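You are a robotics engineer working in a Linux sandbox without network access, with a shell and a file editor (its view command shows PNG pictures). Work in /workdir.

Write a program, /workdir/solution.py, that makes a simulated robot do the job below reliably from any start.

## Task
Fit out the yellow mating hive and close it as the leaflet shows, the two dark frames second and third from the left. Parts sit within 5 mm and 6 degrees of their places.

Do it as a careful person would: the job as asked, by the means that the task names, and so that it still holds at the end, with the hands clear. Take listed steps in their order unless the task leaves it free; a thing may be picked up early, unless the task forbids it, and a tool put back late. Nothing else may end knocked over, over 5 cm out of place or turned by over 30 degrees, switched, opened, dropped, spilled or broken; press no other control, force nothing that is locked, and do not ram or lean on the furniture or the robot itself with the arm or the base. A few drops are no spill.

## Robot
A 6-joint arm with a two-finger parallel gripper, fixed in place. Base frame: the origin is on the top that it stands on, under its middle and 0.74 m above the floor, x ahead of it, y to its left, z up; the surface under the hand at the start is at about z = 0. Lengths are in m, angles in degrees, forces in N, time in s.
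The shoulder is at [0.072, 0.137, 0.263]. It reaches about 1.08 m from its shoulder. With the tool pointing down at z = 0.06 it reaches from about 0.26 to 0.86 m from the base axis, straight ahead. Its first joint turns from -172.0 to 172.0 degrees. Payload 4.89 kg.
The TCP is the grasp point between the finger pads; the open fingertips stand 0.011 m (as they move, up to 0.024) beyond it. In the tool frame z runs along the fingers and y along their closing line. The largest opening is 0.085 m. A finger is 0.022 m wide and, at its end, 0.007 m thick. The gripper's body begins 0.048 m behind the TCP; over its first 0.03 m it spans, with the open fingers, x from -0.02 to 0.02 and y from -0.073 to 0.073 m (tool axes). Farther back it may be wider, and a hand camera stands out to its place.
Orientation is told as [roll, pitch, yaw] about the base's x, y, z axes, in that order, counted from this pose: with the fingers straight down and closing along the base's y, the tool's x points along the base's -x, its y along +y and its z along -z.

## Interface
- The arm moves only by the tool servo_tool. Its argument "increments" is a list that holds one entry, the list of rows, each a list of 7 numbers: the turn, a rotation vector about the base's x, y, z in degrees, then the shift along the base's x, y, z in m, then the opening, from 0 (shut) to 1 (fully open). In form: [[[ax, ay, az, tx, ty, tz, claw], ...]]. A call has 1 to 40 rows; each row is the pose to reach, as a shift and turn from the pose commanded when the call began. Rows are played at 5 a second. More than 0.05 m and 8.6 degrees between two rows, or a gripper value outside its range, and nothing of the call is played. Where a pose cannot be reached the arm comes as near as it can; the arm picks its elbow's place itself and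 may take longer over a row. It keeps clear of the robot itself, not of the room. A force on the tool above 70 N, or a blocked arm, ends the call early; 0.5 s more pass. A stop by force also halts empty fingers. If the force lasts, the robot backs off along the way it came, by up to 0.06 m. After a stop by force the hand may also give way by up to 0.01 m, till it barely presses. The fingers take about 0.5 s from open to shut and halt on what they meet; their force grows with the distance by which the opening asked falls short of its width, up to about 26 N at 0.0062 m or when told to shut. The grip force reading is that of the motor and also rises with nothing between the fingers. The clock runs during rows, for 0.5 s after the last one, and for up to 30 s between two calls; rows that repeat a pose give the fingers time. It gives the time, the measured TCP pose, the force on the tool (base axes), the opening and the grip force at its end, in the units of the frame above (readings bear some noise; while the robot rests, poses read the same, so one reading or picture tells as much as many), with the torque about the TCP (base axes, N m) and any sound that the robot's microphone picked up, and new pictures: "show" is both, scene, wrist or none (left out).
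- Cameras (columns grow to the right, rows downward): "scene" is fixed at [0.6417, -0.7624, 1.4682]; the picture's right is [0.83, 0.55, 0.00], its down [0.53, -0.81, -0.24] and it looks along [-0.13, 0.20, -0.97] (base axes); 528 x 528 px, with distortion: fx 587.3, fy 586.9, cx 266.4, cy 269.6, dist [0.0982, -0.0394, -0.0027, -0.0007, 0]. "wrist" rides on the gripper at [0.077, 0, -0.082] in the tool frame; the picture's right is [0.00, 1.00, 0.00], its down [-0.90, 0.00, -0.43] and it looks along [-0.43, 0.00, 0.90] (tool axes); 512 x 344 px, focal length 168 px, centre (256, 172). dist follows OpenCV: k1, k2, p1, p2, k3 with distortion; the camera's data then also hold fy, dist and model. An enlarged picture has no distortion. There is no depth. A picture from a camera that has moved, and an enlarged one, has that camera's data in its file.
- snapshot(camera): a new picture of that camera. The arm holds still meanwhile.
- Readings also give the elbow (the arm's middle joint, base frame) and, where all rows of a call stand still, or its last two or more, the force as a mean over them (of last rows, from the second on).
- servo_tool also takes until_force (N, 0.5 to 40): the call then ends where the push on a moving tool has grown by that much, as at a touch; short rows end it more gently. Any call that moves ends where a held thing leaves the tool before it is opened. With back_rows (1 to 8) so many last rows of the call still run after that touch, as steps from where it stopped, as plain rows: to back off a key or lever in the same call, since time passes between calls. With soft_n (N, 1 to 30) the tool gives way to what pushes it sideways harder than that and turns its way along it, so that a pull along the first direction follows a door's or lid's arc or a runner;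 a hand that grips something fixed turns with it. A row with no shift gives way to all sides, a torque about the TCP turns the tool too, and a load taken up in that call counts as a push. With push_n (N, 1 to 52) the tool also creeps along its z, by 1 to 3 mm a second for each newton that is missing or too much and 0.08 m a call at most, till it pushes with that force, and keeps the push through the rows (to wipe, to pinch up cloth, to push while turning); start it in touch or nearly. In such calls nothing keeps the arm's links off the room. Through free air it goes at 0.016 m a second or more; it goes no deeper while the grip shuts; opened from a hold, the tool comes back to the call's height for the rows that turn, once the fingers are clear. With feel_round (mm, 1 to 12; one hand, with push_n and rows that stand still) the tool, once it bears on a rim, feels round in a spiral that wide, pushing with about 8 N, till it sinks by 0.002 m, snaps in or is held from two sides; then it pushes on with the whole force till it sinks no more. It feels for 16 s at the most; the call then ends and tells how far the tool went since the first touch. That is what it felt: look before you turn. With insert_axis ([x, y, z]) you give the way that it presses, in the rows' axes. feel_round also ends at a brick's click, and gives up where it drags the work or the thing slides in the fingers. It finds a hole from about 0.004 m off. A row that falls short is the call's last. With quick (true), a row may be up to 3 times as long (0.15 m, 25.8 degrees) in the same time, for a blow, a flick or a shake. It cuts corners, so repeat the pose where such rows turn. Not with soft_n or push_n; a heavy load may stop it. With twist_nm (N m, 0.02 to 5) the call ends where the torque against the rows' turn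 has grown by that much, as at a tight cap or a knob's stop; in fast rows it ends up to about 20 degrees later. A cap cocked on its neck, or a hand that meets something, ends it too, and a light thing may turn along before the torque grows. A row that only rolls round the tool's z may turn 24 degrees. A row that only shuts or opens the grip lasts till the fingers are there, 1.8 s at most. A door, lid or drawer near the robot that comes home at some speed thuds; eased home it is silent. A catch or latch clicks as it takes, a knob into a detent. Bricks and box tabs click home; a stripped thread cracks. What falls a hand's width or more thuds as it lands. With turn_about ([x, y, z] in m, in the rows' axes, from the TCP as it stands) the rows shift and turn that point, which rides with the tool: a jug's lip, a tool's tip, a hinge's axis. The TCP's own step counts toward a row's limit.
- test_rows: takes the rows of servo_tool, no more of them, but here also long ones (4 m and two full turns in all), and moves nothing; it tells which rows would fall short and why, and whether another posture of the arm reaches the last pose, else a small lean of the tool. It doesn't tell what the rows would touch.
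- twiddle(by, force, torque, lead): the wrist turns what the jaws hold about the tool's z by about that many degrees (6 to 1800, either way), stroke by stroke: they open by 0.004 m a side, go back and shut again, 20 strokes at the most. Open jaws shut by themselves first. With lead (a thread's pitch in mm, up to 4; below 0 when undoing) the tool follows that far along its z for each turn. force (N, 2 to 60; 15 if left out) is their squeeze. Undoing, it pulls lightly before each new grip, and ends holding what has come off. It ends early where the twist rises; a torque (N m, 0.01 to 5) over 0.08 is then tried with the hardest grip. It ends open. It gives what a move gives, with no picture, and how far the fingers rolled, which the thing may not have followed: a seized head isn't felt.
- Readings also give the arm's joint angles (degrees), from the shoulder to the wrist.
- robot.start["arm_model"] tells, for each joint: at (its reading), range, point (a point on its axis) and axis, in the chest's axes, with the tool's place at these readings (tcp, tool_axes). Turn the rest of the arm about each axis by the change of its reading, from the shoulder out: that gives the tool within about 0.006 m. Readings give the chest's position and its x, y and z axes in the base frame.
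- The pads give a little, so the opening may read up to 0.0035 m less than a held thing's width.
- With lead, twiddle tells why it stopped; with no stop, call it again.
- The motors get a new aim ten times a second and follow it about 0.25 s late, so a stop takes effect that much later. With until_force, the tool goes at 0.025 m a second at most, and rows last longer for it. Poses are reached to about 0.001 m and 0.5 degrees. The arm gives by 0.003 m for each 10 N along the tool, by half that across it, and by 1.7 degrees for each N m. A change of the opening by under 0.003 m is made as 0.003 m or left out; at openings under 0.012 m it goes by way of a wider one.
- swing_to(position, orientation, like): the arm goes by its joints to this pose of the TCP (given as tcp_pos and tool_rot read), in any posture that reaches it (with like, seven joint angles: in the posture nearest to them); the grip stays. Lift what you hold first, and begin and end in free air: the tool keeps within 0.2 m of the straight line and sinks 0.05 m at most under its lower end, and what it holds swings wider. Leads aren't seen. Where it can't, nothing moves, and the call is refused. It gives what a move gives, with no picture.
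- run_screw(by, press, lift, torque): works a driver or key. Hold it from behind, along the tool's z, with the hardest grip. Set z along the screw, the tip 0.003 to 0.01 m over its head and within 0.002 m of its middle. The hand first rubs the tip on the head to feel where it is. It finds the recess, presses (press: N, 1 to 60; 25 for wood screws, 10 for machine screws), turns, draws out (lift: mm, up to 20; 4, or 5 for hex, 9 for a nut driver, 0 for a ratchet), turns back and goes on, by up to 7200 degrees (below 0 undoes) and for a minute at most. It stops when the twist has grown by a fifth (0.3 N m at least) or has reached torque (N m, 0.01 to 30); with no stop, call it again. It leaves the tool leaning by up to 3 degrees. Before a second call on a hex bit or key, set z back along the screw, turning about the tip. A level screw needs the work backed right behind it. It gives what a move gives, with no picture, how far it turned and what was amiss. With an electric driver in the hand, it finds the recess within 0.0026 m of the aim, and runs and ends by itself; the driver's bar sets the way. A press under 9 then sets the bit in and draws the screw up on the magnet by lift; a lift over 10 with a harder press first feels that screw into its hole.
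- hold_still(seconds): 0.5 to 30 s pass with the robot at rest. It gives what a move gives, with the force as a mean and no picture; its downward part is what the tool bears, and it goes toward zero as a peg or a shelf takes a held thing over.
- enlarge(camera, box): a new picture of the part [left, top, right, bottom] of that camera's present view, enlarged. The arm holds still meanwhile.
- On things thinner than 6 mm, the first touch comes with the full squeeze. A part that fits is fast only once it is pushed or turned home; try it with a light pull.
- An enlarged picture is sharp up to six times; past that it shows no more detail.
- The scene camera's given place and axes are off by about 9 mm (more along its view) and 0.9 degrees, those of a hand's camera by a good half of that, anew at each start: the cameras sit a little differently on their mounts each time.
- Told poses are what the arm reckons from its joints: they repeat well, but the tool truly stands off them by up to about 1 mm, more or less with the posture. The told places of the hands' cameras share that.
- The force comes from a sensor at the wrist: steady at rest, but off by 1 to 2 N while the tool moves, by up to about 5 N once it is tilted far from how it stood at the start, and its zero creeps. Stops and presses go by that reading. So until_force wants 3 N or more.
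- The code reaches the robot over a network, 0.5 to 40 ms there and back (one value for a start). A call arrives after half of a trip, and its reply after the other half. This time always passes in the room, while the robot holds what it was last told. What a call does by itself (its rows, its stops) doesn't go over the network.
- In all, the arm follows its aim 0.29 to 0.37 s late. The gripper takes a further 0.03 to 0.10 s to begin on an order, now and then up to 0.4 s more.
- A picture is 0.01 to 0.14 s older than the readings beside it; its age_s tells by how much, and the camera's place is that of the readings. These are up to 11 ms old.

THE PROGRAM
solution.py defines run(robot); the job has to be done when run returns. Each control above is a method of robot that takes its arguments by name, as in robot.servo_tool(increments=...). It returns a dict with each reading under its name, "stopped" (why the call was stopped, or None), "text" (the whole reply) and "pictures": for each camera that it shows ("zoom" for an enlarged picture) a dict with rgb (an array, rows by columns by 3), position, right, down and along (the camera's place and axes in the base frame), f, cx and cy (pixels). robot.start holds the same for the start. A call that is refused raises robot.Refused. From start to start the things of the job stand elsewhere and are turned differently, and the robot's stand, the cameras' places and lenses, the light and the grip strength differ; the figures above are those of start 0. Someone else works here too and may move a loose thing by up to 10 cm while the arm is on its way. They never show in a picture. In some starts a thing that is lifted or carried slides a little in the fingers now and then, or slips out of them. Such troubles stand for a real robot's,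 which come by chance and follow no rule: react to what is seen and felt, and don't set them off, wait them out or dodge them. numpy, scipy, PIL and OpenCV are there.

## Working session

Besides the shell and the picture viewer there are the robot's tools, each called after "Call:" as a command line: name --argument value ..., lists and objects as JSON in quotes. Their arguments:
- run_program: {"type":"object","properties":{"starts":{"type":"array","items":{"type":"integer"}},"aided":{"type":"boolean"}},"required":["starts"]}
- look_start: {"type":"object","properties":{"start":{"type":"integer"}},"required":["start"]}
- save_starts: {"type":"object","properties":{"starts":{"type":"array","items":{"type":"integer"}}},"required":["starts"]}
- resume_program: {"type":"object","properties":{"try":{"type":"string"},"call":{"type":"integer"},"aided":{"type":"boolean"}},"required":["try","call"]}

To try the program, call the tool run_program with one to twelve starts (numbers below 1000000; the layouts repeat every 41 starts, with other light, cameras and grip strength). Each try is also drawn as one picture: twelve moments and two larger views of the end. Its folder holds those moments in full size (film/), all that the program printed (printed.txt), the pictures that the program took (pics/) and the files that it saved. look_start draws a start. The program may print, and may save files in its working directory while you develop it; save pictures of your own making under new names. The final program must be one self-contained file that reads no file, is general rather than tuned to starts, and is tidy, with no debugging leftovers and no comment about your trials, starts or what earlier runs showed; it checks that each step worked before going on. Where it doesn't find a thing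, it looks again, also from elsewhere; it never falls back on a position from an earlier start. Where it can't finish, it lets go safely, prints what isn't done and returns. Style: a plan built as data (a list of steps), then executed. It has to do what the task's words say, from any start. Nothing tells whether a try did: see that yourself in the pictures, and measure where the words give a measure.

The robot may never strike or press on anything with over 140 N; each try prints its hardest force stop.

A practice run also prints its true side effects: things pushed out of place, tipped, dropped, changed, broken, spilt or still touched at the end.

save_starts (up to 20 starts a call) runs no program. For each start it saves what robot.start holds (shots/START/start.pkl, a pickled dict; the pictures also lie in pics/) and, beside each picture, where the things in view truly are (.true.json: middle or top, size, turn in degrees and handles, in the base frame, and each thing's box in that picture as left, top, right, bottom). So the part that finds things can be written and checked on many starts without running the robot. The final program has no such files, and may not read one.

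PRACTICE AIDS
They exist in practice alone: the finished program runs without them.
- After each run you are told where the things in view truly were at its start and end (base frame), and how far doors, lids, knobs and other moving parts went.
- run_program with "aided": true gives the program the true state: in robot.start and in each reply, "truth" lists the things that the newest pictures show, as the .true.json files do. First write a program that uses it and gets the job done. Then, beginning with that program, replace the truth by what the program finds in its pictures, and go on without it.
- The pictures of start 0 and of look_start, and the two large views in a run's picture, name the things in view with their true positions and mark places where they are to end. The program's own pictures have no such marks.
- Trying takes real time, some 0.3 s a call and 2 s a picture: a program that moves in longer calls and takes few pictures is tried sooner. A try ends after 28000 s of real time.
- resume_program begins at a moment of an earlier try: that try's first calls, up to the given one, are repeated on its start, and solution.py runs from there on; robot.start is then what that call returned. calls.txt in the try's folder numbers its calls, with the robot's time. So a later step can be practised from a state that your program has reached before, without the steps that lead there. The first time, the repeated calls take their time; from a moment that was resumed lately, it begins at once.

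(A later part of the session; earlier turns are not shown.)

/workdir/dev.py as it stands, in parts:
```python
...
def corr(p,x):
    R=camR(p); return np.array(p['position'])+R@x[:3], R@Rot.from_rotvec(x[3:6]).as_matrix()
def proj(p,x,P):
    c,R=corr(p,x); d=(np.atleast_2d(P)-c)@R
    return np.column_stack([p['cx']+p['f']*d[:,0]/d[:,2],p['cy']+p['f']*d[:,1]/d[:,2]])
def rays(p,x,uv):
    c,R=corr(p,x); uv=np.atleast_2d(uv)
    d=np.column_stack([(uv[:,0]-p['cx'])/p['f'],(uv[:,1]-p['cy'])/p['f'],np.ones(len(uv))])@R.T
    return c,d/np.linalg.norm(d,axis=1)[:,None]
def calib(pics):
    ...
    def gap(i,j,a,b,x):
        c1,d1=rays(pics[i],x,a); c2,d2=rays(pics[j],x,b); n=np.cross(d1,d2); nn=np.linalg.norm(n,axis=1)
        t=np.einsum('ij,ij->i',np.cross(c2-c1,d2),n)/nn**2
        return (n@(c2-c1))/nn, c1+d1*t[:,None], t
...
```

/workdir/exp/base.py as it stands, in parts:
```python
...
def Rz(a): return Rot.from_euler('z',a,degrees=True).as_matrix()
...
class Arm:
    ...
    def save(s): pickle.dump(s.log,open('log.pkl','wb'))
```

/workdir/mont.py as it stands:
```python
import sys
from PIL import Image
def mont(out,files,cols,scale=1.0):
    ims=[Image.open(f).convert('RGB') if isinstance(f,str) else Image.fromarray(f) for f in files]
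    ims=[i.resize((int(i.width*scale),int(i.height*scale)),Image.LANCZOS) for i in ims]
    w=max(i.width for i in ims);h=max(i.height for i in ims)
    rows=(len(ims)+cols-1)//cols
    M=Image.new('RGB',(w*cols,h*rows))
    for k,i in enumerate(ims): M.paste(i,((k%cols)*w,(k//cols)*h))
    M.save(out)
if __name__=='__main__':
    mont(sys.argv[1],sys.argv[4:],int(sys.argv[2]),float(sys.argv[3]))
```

View /workdir/tmp/a.png

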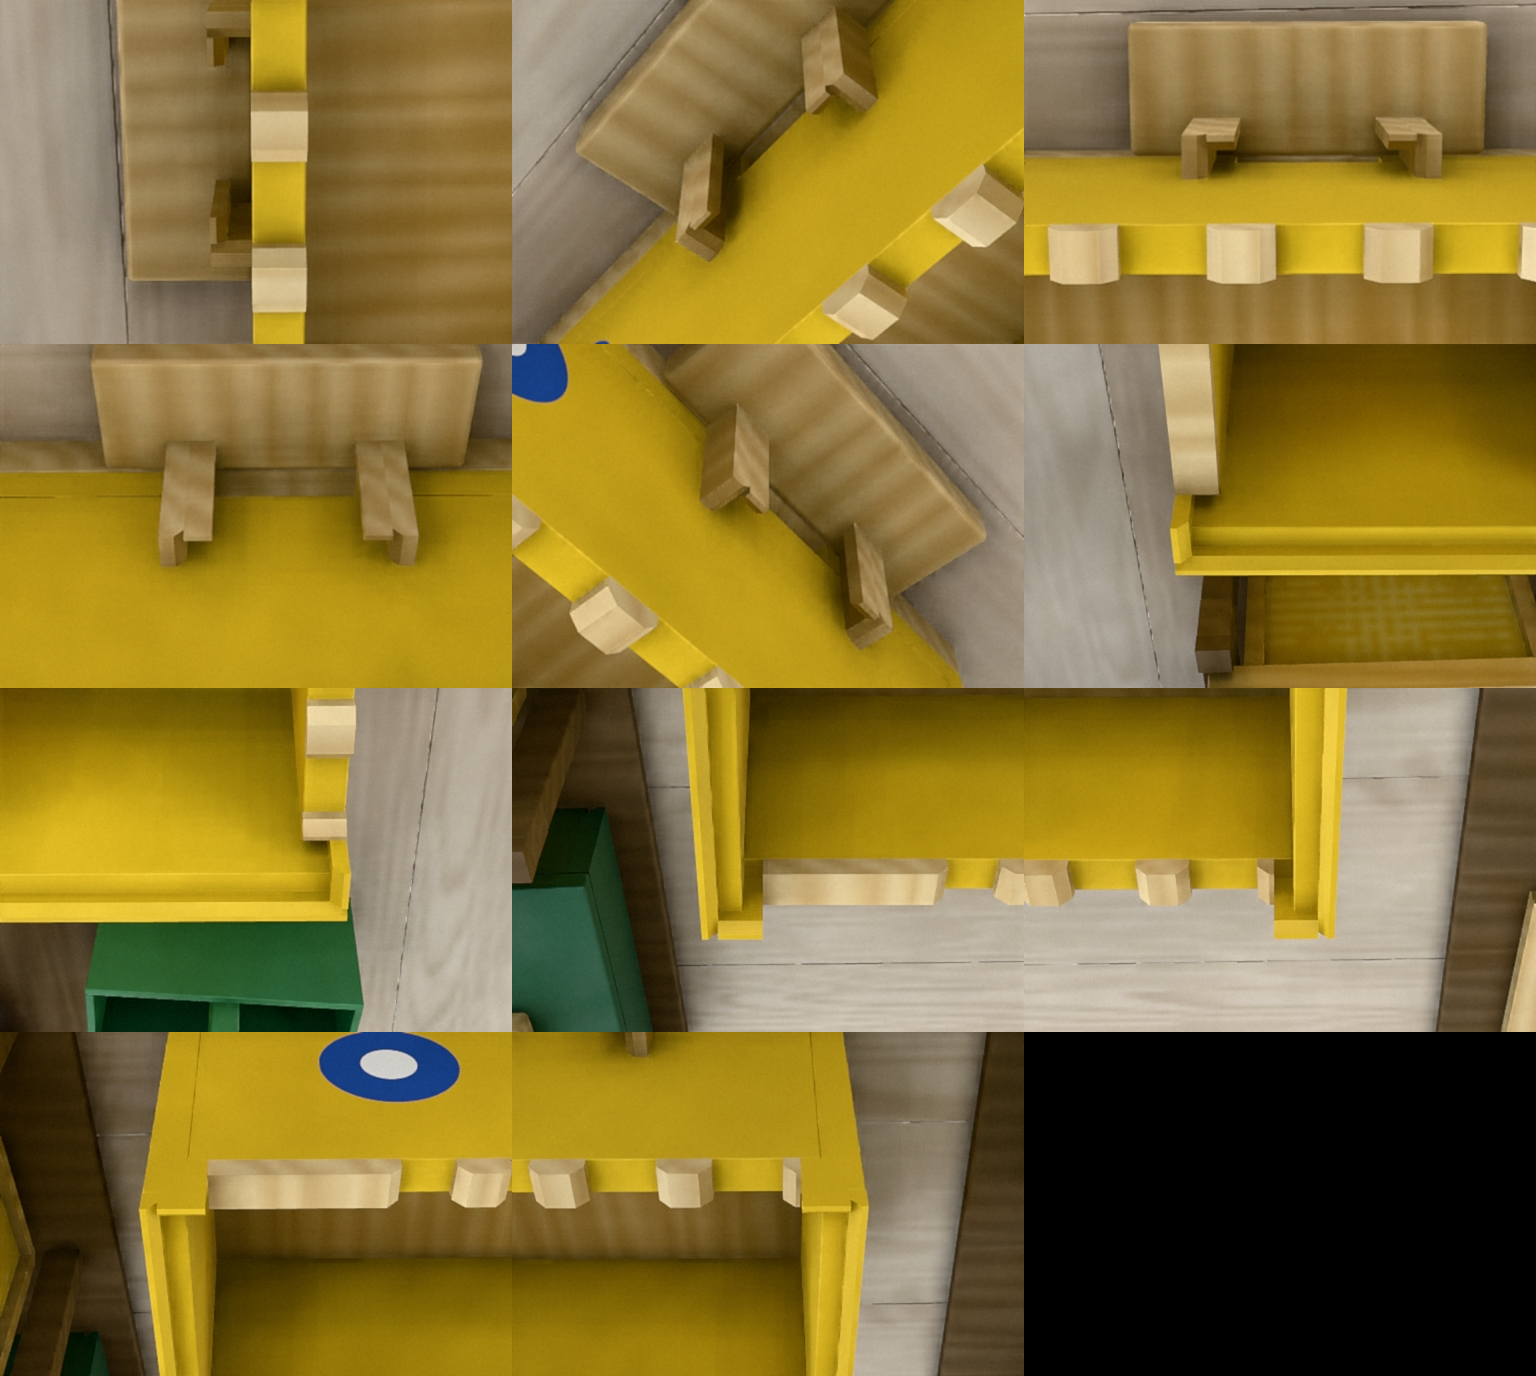

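```bash
cd /workdir; sed -i "s/uv=np.atleast_2d(uv)$/uv=np.atleast_2d(uv)+0.5/; s/return np.column_stack(\[p\['cx'\]+p\['f'\]\*d\[:,0\]\/d\[:,2\],p\['cy'\]+p\['f'\]\*d\[:,1\]\/d\[:,2\]\])/&-0.5/" dev.py; cat >> dev.py <<'E'
def ortho(p,x,o,R,axis,val,r1,r2,k=4,tick=10):
    """rectify onto plane axis=val (mm) of frame (o,R); r1,r2 ranges (mm) of the two other axes; k px per mm"""
    a,b=[i for i in range(3) if i!=axis]
    U,V=np.meshgrid(r1[0]+(np.arange((r1[1]-r1[0])*k)+0.5)/k,r2[1]-(np.arange((r2[1]-r2[0])*k)+0.5)/k)
    P=np.zeros((U.size,3)); P[:,a]=U.ravel(); P[:,b]=V.ravel(); P[:,axis]=val
    uv=proj(p,x,P*1e-3@R.T+o).astype(np.float32)
    im=cv2.remap(p['rgb'],uv[:,0].reshape(U.shape),uv[:,1].reshape(U.shape),cv2.INTER_CUBIC)
    im=(255*(im/255.)**0.75).astype(np.uint8)
    ov=im.copy()
    for t in range(-(-r1[0]//tick)*tick,r1[1],tick):
        u=int((t-r1[0])*k); cv2.line(ov,(u,0),(u,9999),(0,255,255),1)
    for t in range(-(-r2[0]//tick)*tick,r2[1],tick):
        v=int((r2[1]-t)*k); cv2.line(ov,(0,v),(9999,v),(0,255,255),1)
    im=cv2.addWeighted(im,0.7,ov,0.3,0)
    for t in range(-(-r1[0]//tick)*tick,r1[1],tick): cv2.putText(im,str(t),(int((t-r1[0])*k)-8,10),0,0.35,(255,0,255),1)
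    for t in range(-(-r2[0]//tick)*tick,r2[1],tick): cv2.putText(im,str(t),(0,int((r2[1]-t)*k)+4),0,0.35,(255,0,255),1)
    return im
def frame(L,name,k=0):
    for l in L:
        t=[t for t in l['truth'] if t['name']==name]
        if len(t)>k: t=t[k]; return np.array([*t['centre'][:2],t['foot_top_z'][0]]),Rz(t['yaw'])
E
python3 - <<'E'
from dev import *
L=pickle.load(open('runs/006_start16/log.pkl','rb'))
x=calib([l['pic'] for l in L]); np.save('tmp/x16.npy',x)
from mont import mont
o,R=frame(L,'mating hive body'); o=o+R@[0,0.019,0]
for i in range(13): print(i,np.round(R.T@L[i]['pic']['along'],2),np.round(R.T@(L[i]['pic']['position']-o),3))
E
```

```text
89 1055 median gap mm 1.4523419457572155 [ 2.50495025  2.51722338 -0.69256486] [-0.08467341  0.03011697  0.14029651]
table z 0.000277990006174178 0.008579841189311543
0 [ 0.  0. -1.] [-0.    -0.02   0.379]
1 [ 0.58  0.   -0.82] [-0.172 -0.02   0.325]
2 [ 0.36  0.35 -0.87] [-0.106 -0.125  0.339]
3 [ 0.    0.09 -1.  ] [-0.    -0.046  0.378]
4 [ 0.    0.64 -0.77] [-0.    -0.212  0.309]
5 [-0.5  -0.   -0.87] [ 0.149 -0.019  0.34 ]
6 [ 0. -0. -1.] [ 0.    -0.019  0.379]
7 [-0.   -0.57 -0.82] [0.    0.153 0.325]
8 [ 0.26 -0.   -0.97] [-0.095 -0.064  0.29 ]
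9 [ 0.44  0.37 -0.82] [-0.144 -0.164  0.25 ]
10 [-0.    0.17 -0.99] [-0.025 -0.11   0.295]
11 [ 0.    0.71 -0.71] [-0.026 -0.255  0.22 ]
12 [-0.44  0.37 -0.82] [ 0.093 -0.164  0.251]
```

```bash
cd /workdir; python3 - <<'E'
from dev import *
L=pickle.load(open('runs/006_start16/log.pkl','rb')); x=np.load('tmp/x16.npy')
from PIL import Image
o,R=frame(L,'mating hive body'); o=o+R@[0,0.019,0]
a=ortho(L[6]['pic'],x,o,R,2,96,(-140,140),(-75,75),5)
b=ortho(L[4]['pic'],x,o,R,1,-62,(-140,140),(-10,130),5)
Image.fromarray(np.vstack([a,b])).save('tmp/a.png')
E
```

```text
(no output)
```

View /workdir/tmp/a.png

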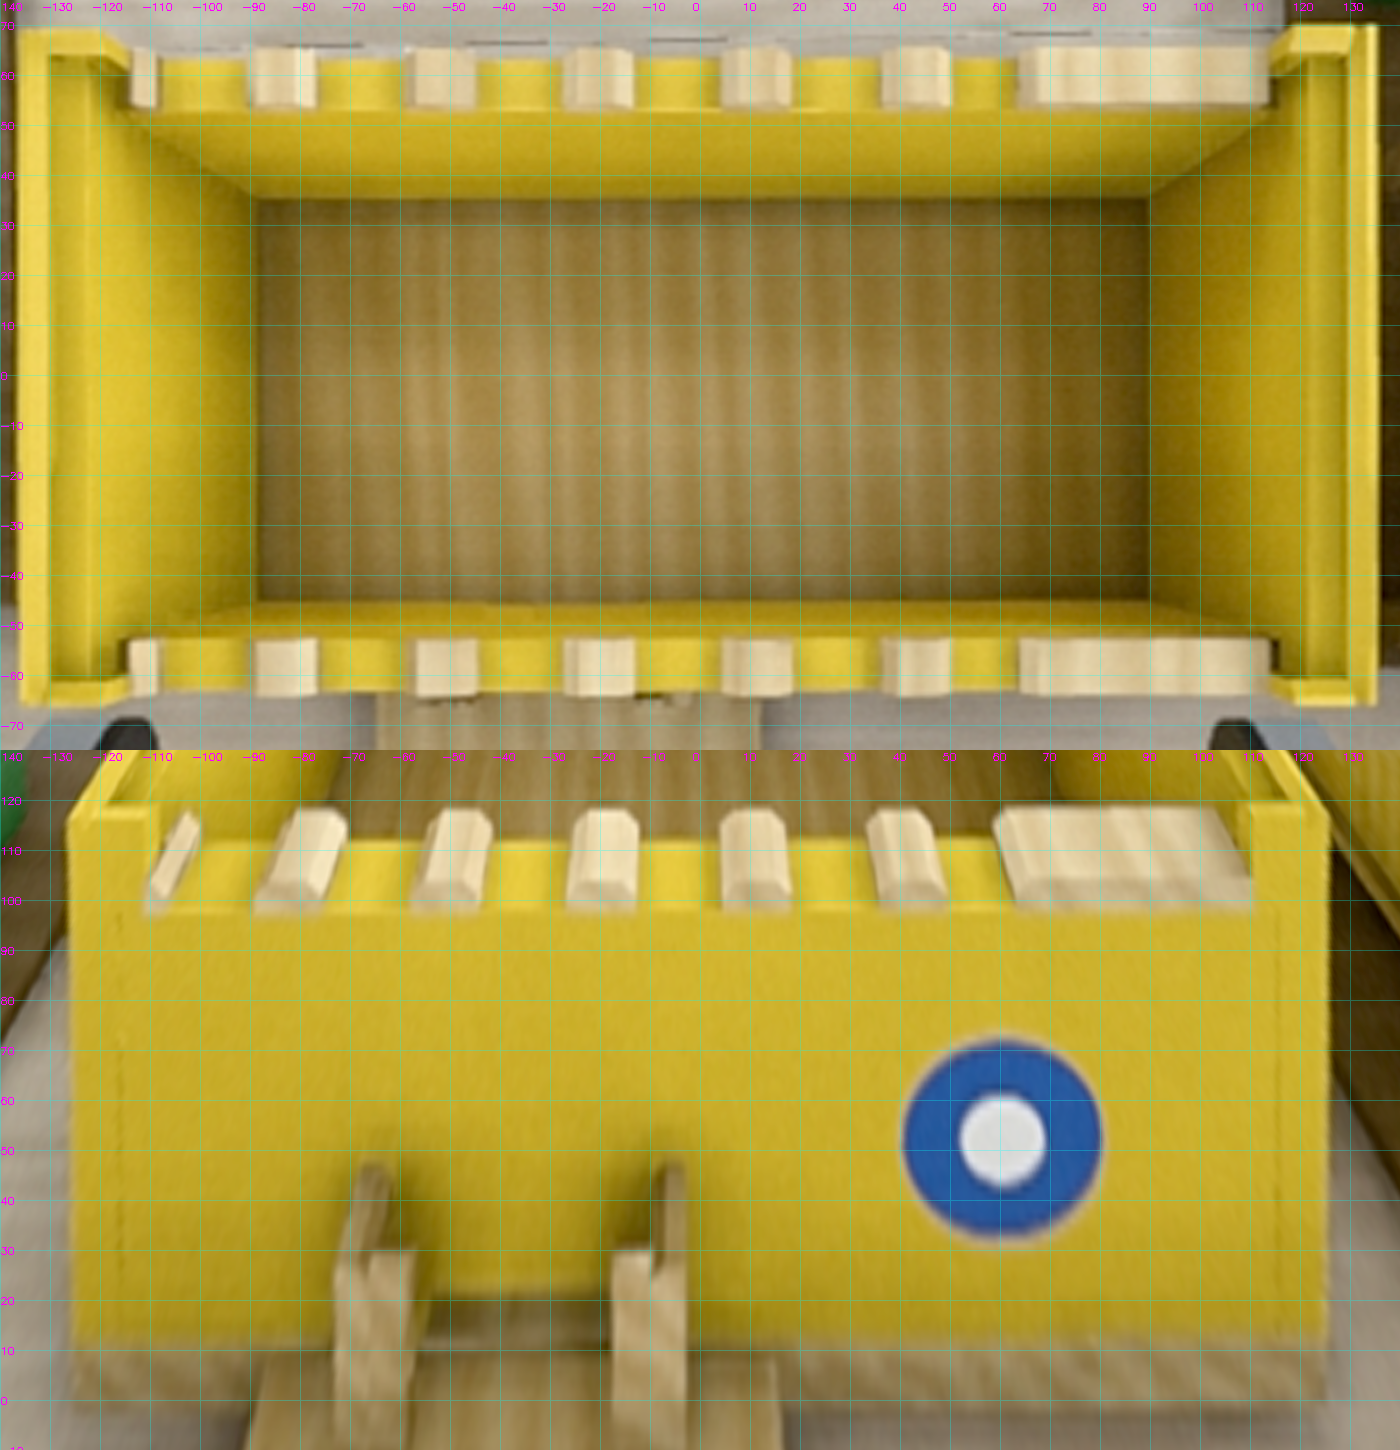

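```bash
cd /workdir; python3 - <<'E'
from dev import *
L=pickle.load(open('runs/006_start16/log.pkl','rb'))
from mont import mont
mont('tmp/a.png',[L[i]['pic']['rgb'] for i in [19,20,22,24,25,26,28,30,33,35,38,42]],3,1)
mont('tmp/b.png',[L[i]['pic']['rgb'] for i in [45,47,49,50,51,52]],3,1.1)
E
```

```text
(no output)
```

View /workdir/tmp/a.png

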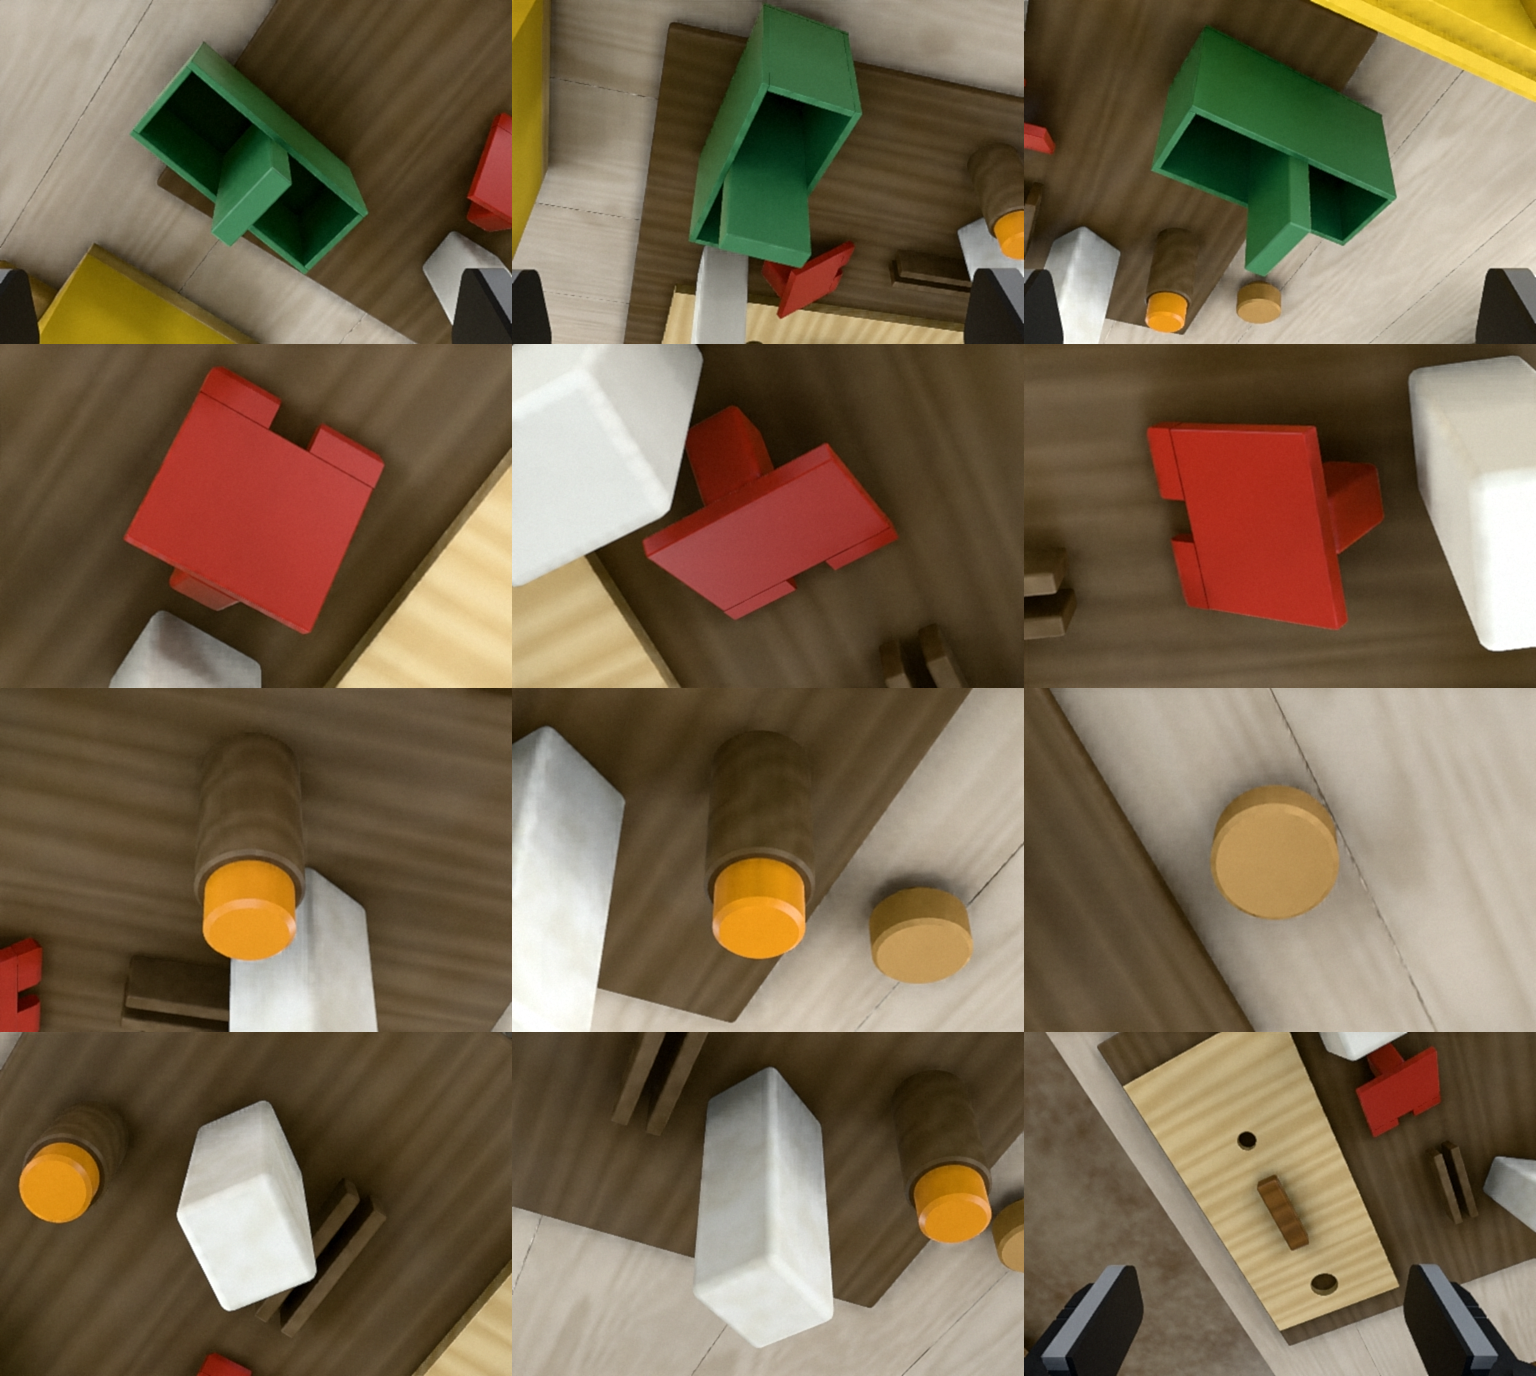

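View /workdir/tmp/b.png

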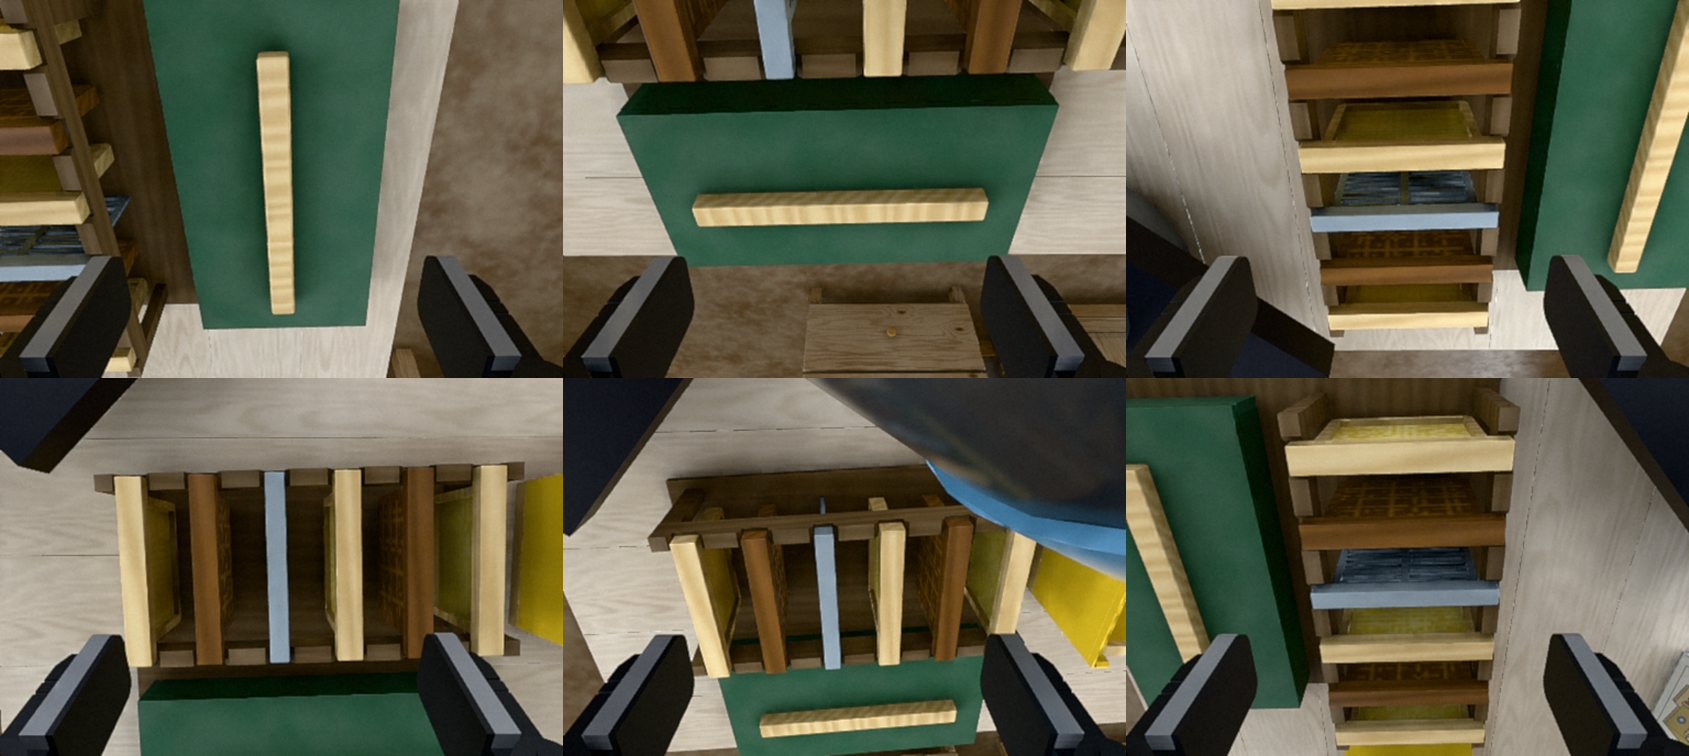

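```bash
mkdir -p /workdir/src; cd /workdir; cat > src/a_head.py <<'E'
"""Fit out the mating hive and close it, in the order of the leaflet.

Every part is found with the wrist camera, by matching a solid model to the colours and edges
in the pictures. Grasps are chosen with a model of the arm and hand, and parts are set down by
feel. PLAN, at the end of the file, lists the steps. Lengths are in m and angles in degrees,
but the solid models are written in mm.
"""
import itertools
from collections import namedtuple
from functools import lru_cache

import cv2
import numpy as np
from scipy.spatial import ConvexHull
from scipy.spatial.transform import Rotation

MM = 0.001


class Trouble(Exception):
    """A step did not go as it should."""
E
cat > src/b_geom.py <<'E'
# ---------------------------------------------------------------- poses and solids

def shift(x=0.0, y=0.0, z=0.0):
    pose = np.eye(4)
    pose[:3, 3] = x, y, z
    return pose


def turn(axis, degrees):
    i, j = {"x": (1, 2), "y": (2, 0), "z": (0, 1)}[axis]
    c, s = np.cos(np.radians(degrees)), np.sin(np.radians(degrees))
    pose = np.eye(4)
    pose[i, i], pose[i, j], pose[j, i], pose[j, j] = c, -s, s, c
    return pose


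def twist(step):
    """The pose made of a shift (the first three numbers) and a rotation vector in radians."""
    pose = shift(*step[:3])
    pose[:3, :3] = Rotation.from_rotvec(step[3:]).as_matrix()
    return pose


def inverse(pose):
    result = np.eye(4)
    result[:3, :3] = pose[:3, :3].T
    result[:3, 3] = -pose[:3, :3].T @ pose[:3, 3]
    return result


def apply(pose, points):
    return np.asarray(points, float) @ pose[:3, :3].T + pose[:3, 3]


def unit(vectors):
    return vectors / np.maximum(np.linalg.norm(vectors, axis=-1, keepdims=True), 1e-12)


def heading(vector):
    return np.degrees(np.arctan2(vector[1], vector[0]))


def angle_between(a, b):
    return np.degrees(np.arccos(np.clip(unit(np.asarray(a, float)) @ unit(np.asarray(b, float)), -1, 1)))


def rotation_between(a, b):
    """The rotation vector, in degrees about the base's axes, that turns pose a into pose b."""
    return Rotation.from_matrix(b[:3, :3] @ a[:3, :3].T).as_rotvec(degrees=True)


def box(colour, xs, ys, zs):
    return colour, np.array(list(itertools.product(xs, ys, zs)), float)


def prism(colour, axis, span, outline):
    """A convex outline in the two other axes, drawn out along the given one."""
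    return colour, np.array([np.insert(np.array(corner, float), "xyz".index(axis), end)
                             for end in span for corner in outline])


def drum(colour, rings, x=0.0, y=0.0, sides=24):
    """A round solid through (diameter, height) rings."""
    angles = np.arange(sides) * 2 * np.pi / sides
    return colour, np.array([(x + d / 2 * np.cos(a), y + d / 2 * np.sin(a), z) for d, z in rings for a in angles])


def both(low, high):
    """A span and its mirror image."""
    return (low, high), (-high, -low)


class Shape:
    """A union of coloured convex solids."""

    def __init__(self, solids):
        self.solids = [(colour, corners * MM) for colour, corners in solids]
        planes, colours, edges, self.first = [], [], [], []
        for colour, corners in self.solids:
            faces = ConvexHull(corners).equations
            faces = faces[np.unique(np.round(faces * [1e3, 1e3, 1e3, 1e5]) + 0.0, axis=0, return_index=True)[1]]
            touches = (np.abs(corners @ faces[:, :3].T + faces[:, 3]) < 1e-6).astype(int)
            edges += [(corners[i], corners[j]) for i, j in np.argwhere(np.triu(touches @ touches.T >= 2, 1))]
            self.first.append(len(colours))
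            planes.append(faces)
            colours += [COLOUR_NAMES.index(colour)] * len(faces)
        self.planes, self.colours, self.edges = np.vstack(planes), np.array(colours), np.array(edges)
        self.corners = np.vstack([corners for _, corners in self.solids])
        self.middle = (self.corners.min(0) + self.corners.max(0)) / 2
        self.radius = np.linalg.norm(self.corners - self.middle, axis=1).max()
        self.wire = self.along_edges(0.005, ends=True)[0]

    def along_edges(self, spacing, ends=False):
        """Points along all edges, with the edges' directions."""
        start, run = self.edges[:, 0], self.edges[:, 1] - self.edges[:, 0]
        counts = np.maximum(1, np.round(np.linalg.norm(run, axis=1) / spacing)).astype(int)
        edge = np.repeat(np.arange(len(run)), counts + ends)
        share = np.concatenate([np.linspace(0, 1, n + 1) if ends else (np.arange(n) + 0.5) / n for n in counts])
        return start[edge] + run[edge] * share[:, None], unit(run[edge])

    def cast(self, origin, rays):
        """How far each ray goes till it meets the shape, and the face that it meets."""
        slope = rays @ self.planes[:, :3].T
        slope[np.abs(slope) < 1e-9] = 1e-9
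        reach = -(self.planes[:, :3] @ origin + self.planes[:, 3]) / slope
        entries = np.where(slope < 0, reach, -np.inf)
        enter = np.maximum.reduceat(entries, self.first, axis=1)
        leave = np.minimum.reduceat(np.where(slope > 0, reach, np.inf), self.first, axis=1)
        enter[(enter > leave) | (enter <= 0)] = np.inf
        solid = enter.argmin(1)
        owner = np.searchsorted(self.first, np.arange(len(self.planes)), side="right") - 1
        return enter.min(1), np.where(owner == solid[:, None], entries, -np.inf).argmax(1)

    def distance(self, points):
        """A lower bound on each point's distance from the shape, negative inside it."""
        heights = points @ self.planes[:, :3].T + self.planes[:, 3]
        return np.maximum.reduceat(heights, self.first, axis=1).min(1)


def gap(shape_a, pose_a, shape_b, pose_b, enough=0.03):
    """The clearance between two shapes, counted up to `enough`."""
    least = enough
    relative = inverse(pose_b) @ pose_a
    if np.linalg.norm(apply(relative, shape_a.middle) - shape_b.middle) > shape_a.radius + shape_b.radius + enough:
        return least
    for points, shape in ((apply(relative, shape_a.wire), shape_b), (apply(inverse(relative), shape_b.wire), shape_a)):
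        near = np.all((points > shape.corners.min(0) - enough) & (points < shape.corners.max(0) + enough), axis=1)
        if near.any():
            least = min(least, shape.distance(points[near]).min())
    return least
E
cat > mfit.py <<'E'
# dev: parametric model measurement
import numpy as np, pickle, cv2
COLOUR_NAMES=['yellow','pale','wood','green','pine','red','orange','white','cork','brown','blue','dark','black','wax','table','navy','hole']
exec(open('/workdir/src/a_head.py').read()); exec(open('/workdir/src/b_geom.py').read())
from dev import camR,corr,proj,frame
def truthpose(L,name,k=0):
    o,R=frame(L,name,k); T=np.eye(4); T[:3,:3]=R; T[:3,3]=o; return T
def samples(sh,T,p,x,px=5):
    c,R=corr(p,x); o=apply(inverse(T),c); dist=np.linalg.norm(o-sh.middle)
    sp=px*dist/p['f']
    start,run=sh.edges[:,0],sh.edges[:,1]-sh.edges[:,0]
    counts=np.maximum(1,np.round(np.linalg.norm(run,axis=1)/sp)).astype(int)
    e=np.repeat(np.arange(len(run)),counts); s=np.concatenate([(np.arange(n)+.5)/n for n in counts])
    P=start[e]+run[e]*s[:,None]; t=unit(run[e])
    uv=proj(p,x,apply(T,P)); h,w=p['rgb'].shape[:2]
    ok=(uv[:,0]>4)&(uv[:,0]<w-5)&(uv[:,1]>4)&(uv[:,1]<h-5)
    P,t,e,s=P[ok],t[ok],e[ok],s[ok]
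    if not len(P): return None
    ray=P-o; d=np.linalg.norm(ray,axis=1); side=unit(np.cross(ray,t))
    res=[]
    for sg in (-1,1):
        r,f=sh.cast(o,unit(ray+sg*side*0.00008))
        adj=np.isfinite(r)&(np.abs(np.einsum('ij,ij->i',P,sh.planes[f,:3])+sh.planes[f,3])<2e-5)&(np.abs(r-d)<0.002)
        res.append((adj,r>d,f,np.isfinite(r)))
    (a1,b1,f1,h1),(a2,b2,f2,h2)=res
    ok=(a1|a2)&(a1|b1)&(a2|b2)
    same=h1&h2&(sh.colours[f1]==sh.colours[f2])&(np.einsum('ij,ij->i',sh.planes[f1,:3],sh.planes[f2,:3])>0.88)
    ok&=~same
    P,side,e,s=P[ok],side[ok],e[ok],s[ok]
    if not len(P): return None
    uv=proj(p,x,apply(T,P)); tv=unit(proj(p,x,apply(T,P+t[ok]*1e-4))-uv); n=np.column_stack([-tv[:,1],tv[:,0]])
    return e,s,uv,n
def peaks(p,uv,n,W):
    im=cv2.GaussianBlur(p['rgb'].astype(np.float32),(0,0),0.7)
    ts=np.arange(-W-1,W+1.01,0.5); tv=np.column_stack([n[:,1],-n[:,0]]); C=0
    for a in (-2,-1,0,1,2):
        Q=(uv[:,None]+ts[None,:,None]*n[:,None]+a*tv[:,None]).astype(np.float32)
        C=C+cv2.remap(im,Q[...,0],Q[...,1],cv2.INTER_CUBIC,borderMode=cv2.BORDER_REPLICATE)/5
    G=np.linalg.norm(C[:,2:]-C[:,:-2],axis=2); a,b,c=G[:,:-2],G[:,1:-1],G[:,2:]
    pk=(b>a)&(b>=c)&(b>2.5); off=ts[2:-2]+0.25*(a-c)/np.minimum(a-2*b+c,-1e-6)
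    return off,np.where(pk,b/(b+10),0)
def fit(fn,th,free,T,pics,x,freex=False,dof=(0,1,5),sig=(6,4,3,2,1.5,1,1,1),perview=0.0,show=True):
    th=dict(th); x=np.array(x); dv=np.zeros((len(pics),6))
    for sg in sig:
        sh=Shape(fn(**th)); alt=[Shape(fn(**{**th,k:th[k]+0.02})) for k in free]
        rows=[];rhs=[];ws=[];info=[]
        for vi,p in enumerate(pics):
            xv=x+dv[vi]
            S=samples(sh,T,p,xv)
            if S is None: continue
            e,s,uv,n=S; pt=lambda q:q.edges[e,0]*(1-s[:,None])+q.edges[e,1]*s[:,None]
            P=pt(sh); J=[]
            g=lambda uv2,h:np.einsum('ij,ij->i',uv2-uv,n)/h
            for q in alt: J.append(g(proj(p,xv,apply(T,pt(q))),0.02))
            for k in dof: J.append(g(proj(p,xv,apply(T@twist(np.eye(6)[k]*1e-5),P)),1e-2))
            Jx=np.array([g(proj(p,xv+np.eye(6)[k]*1e-5,apply(T,P)),1e-2) for k in range(6)]).T
            V=np.zeros((len(P),3*len(pics))); V[:,3*vi:3*vi+3]=Jx[:,:3]
            J=np.column_stack(J+[Jx*freex,V*(perview>0)])
            sv=sg*max(1,p['f']/600)
            off,r=peaks(p,uv,n,int(3*sv+1)); w=r*np.exp(-0.5*(off/sv)**2); W=w.sum(1)
            m=(w*off).sum(1)/(W+1e-9); rows.append(J); rhs.append(m); ws.append(W/(W+0.1)/max(1,p['f']/600)**2); info.append((vi,uv,n,m,W))
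        J=np.vstack(rows); b=np.concatenate(rhs); w=np.concatenate(ws)
        lam=np.r_[[0.3]*len(free),[0.01]*len(dof),[0.1]*6,[1/max(perview,1e-3)**2*10]*(3*len(pics))]
        pri=np.zeros(len(lam)); pri[-3*len(pics):]=-dv[:,:3].ravel()*1e3
        d=np.linalg.solve(J.T@(J*w[:,None])+np.diag(lam),J.T@(w*b)+lam*pri)
        for k,v in zip(free,d): th[k]+=v
        st=np.zeros(6); st[list(dof)]=d[len(free):len(free)+len(dof)]*1e-3; T=T@twist(st)
        x=x+d[len(free)+len(dof):][:6]*1e-3; dv[:,:3]+=d[-3*len(pics):].reshape(-1,3)*1e-3
    if show:
        print({k:round(float(th[k]),2) for k in free}); print('rms px',np.sqrt((w*b*b).sum()/w.sum()).round(2),'pos',np.round(T[:3,3],4),'yaw',heading(T[:3,0]).round(2),'tilt',angle_between(T[:3,2],[0,0,1]).round(1),'x',np.round(x[:3]*1e3,2),np.degrees(x[3:]).round(3),'dv',np.abs(dv).max().round(5))
    ims={}
    for vi,uv,n,m,W in info:
        im=cv2.resize(pics[vi]['rgb'],None,fx=2,fy=2,interpolation=cv2.INTER_CUBIC)
        for q,k in zip(uv,W): cv2.circle(im,tuple(np.round((q*2+0.5)*8).astype(int)),10,(0,255,255) if k>0.1 else (255,0,255),-1,cv2.LINE_AA,3)
        ims[vi]=im
    return th,T,x,ims
E
cat > tmp/m1.py <<'E'
from mfit import *
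from mont import mont
L=pickle.load(open('runs/006_start16/log.pkl','rb')); x=np.load('tmp/x16.npy')
def hive(X=125,Y=62,xi=115,yi=52,zf=12,zr=98,zs=104.5,zc=101.5,ch=3,ze=111,zl=118.5,xl=121.5,yl=59,xp=110,n0=-98.5,pitch=31.4,nw=8.8,ne=56,ew=6.8,gx=-35,gi=26,go=30.5,gl=20,gy=-69.5,gf=-73.5,gz=46,lw=45,ly=-100,lz=12):
    s=[box('wood',(-X,X),(-Y,Y),(0,zf)),box('wood',(gx-lw,gx+lw),(ly,-Y),(0,lz))]
    s+=[box('yellow',(-xi,xi),ys,(zf,zr)) for ys in both(yi,Y)]
    s+=[box('yellow',xs,(-Y,Y),(zf,ze)) for xs in both(xi,X)]
    s+=[box('yellow',xs,(-Y,Y),(ze,zl)) for xs in both(xl,X)]
    s+=[box('yellow',xs,ys,(zr,zl)) for xs in both(xp,X) for ys in both(yl,Y)]
    c=[n0+i*pitch for i in range(5)]
    spans=[(a+nw,b-nw) for a,b in zip(c,c[1:])]+[(c[4]+nw,ne-ew)]
    for ys in both(yi,Y):
        for a,b in spans: s.append(prism('pale','y',ys,[(a,zr),(b,zr),(b,zc),(b-ch,zs),(a+ch,zs),(a,zc)]))
        s.append(prism('pale','y',ys,[(ne+ew,zr),(xp,zr),(xp,zs),(ne+ew+ch,zs),(ne+ew,zc)]))
        s.append(box('pale',(-xp,c[0]-nw),ys,(zr,zc)))
    for a,b in both(gi,go): s.append(box('wood',(gx+a,gx+b),(gf,-Y),(lz,gz)))
    for a,b in both(gl,gi): s.append(box('wood',(gx+a,gx+b),(gf,gy),(lz,gz)))
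    s.append(('navy',drum('navy',[(40,-Y-0.1),(40,-Y)],60,52)[1][:,[0,2,1]]))
    return s
import inspect
dflt=lambda f:{k:v.default for k,v in inspect.signature(f).parameters.items()}
if __name__=='__main__':
    T=truthpose(L,'mating hive body')@shift(0,0.019,0)
    pics=[l['pic'] for l in L[:19]]
    th,T,x,ims=fit(hive,dflt(hive),[],T,pics,x,freex=True,sig=(4,3,2,1.5))
    th,T,x,ims=fit(hive,th,[k for k in th if k not in('X',)],T,pics,x,freex=True,perview=0.3,sig=(3,2,2,1.5,1,1,1,1))
    np.save('tmp/x16b.npy',x); np.save('tmp/T16.npy',T)
    mont('tmp/a.png',[ims[i] for i in (9,11,15,17)],2,0.85)
E
PYTHONPATH=. python3 tmp/m1.py
```

```text
Traceback (most recent call last):
  File "/workdir/tmp/m1.py", line 1, in <module>
    from mfit import *
  File "/workdir/mfit.py", line 2, in <module>
    import numpy as np, pickle, cv2
ModuleNotFoundError: No module named 'cv2'
```

View /workdir/tmp/a.png

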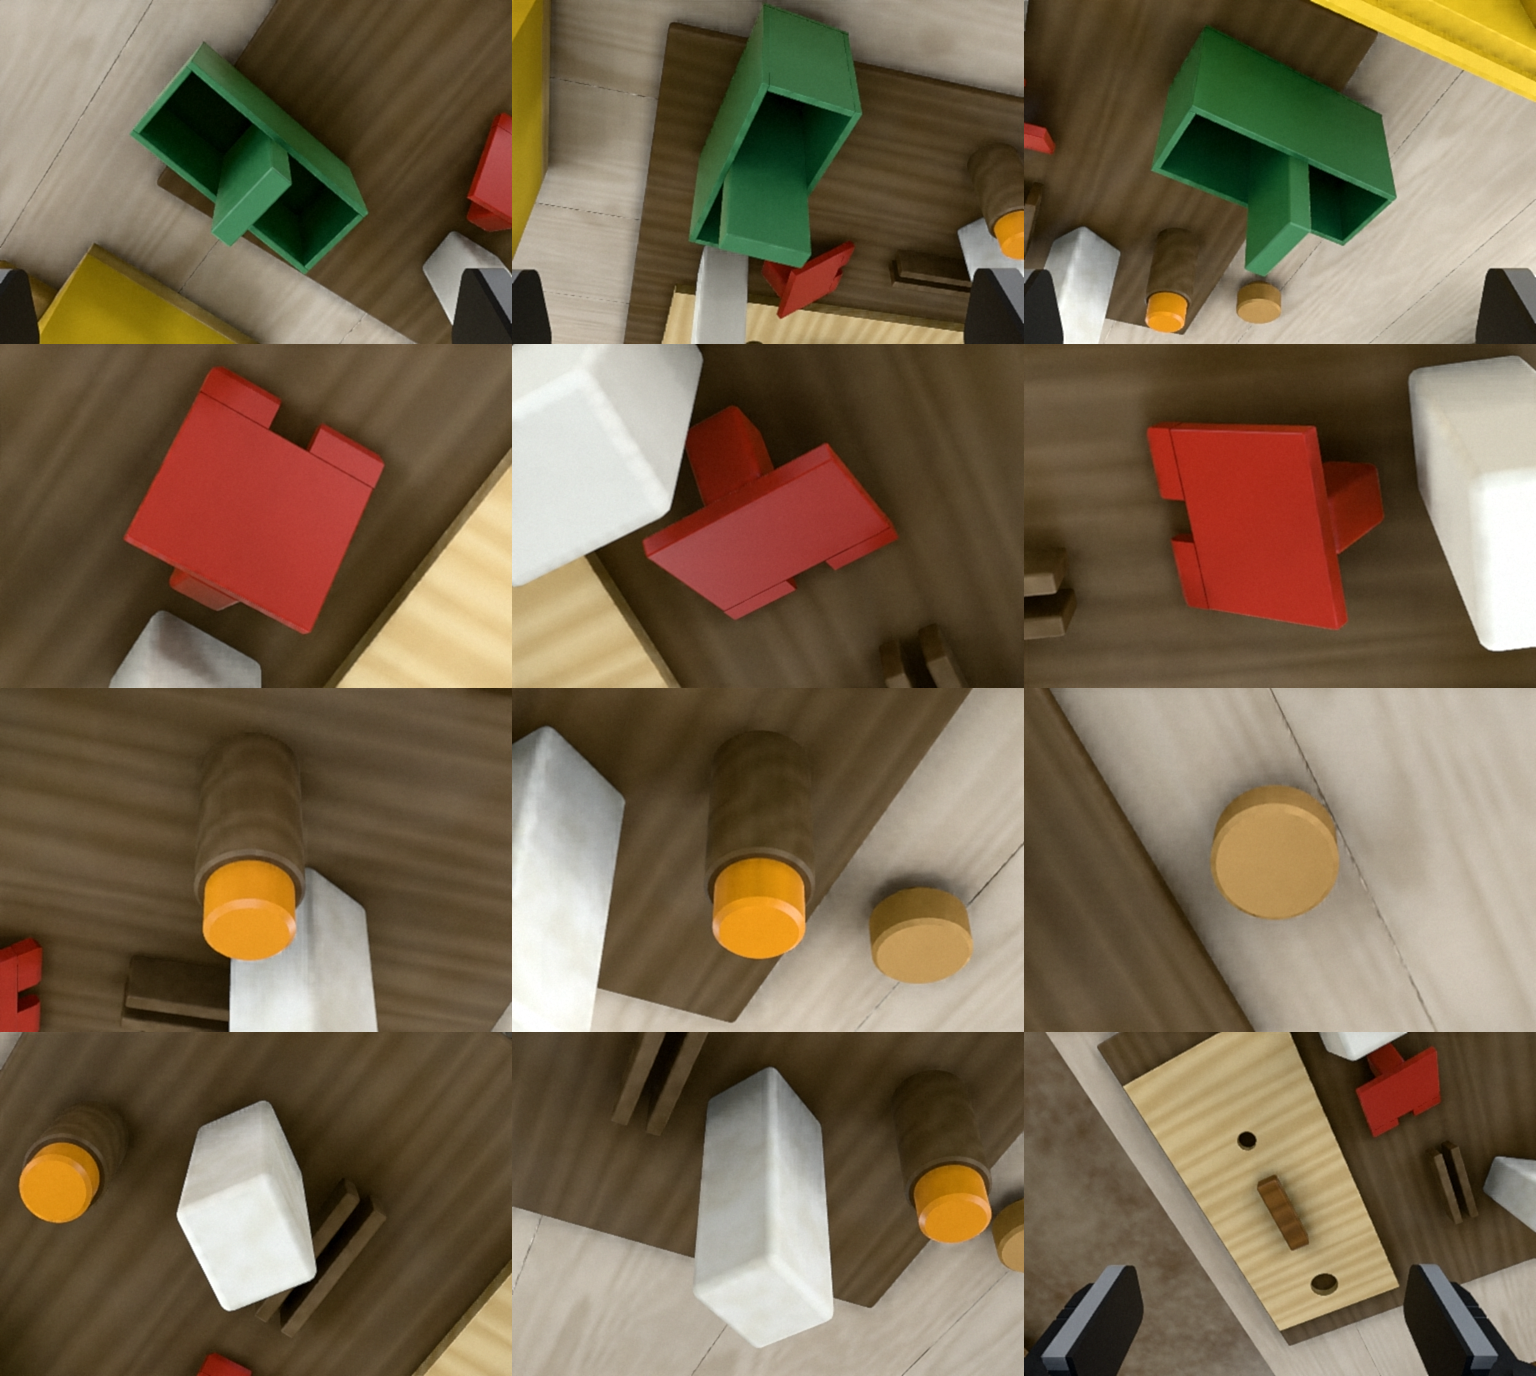

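```bash
cd /workdir; echo $PYTHONPATH; mv tmp/m1.py m1.py; time python3 m1.py
```

```text
{}
rms px 0.96 pos [0.542 0.086 0.   ] yaw -135.86 tilt 0.0 x [2.72 2.04 0.33] [-0.13   0.02   0.056] dv 0.0
{'Y': 62.52, 'xi': 115.0, 'yi': 52.09, 'zf': 13.12, 'zr': 98.61, 'zs': 104.91, 'zc': 101.79, 'ch': 2.97, 'ze': 111.42, 'zl': 117.48, 'xl': 120.87, 'yl': 58.12, 'xp': 110.01, 'n0': -97.08, 'pitch': 31.04, 'nw': 8.79, 'ne': 56.06, 'ew': 6.78, 'gx': -34.9, 'gi': 25.71, 'go': 32.12, 'gl': 18.94, 'gy': -69.55, 'gf': -73.41, 'gz': 47.47, 'lw': 47.51, 'ly': -100.07, 'lz': 12.8}
rms px 0.55 pos [0.5422 0.0861 0.    ] yaw -135.92 tilt 0.0 x [2.53 2.58 0.04] [-0.042  0.055  0.172] dv 0.00051
real	0m14.368s
user	0m22.786s
sys	0m0.755s
```

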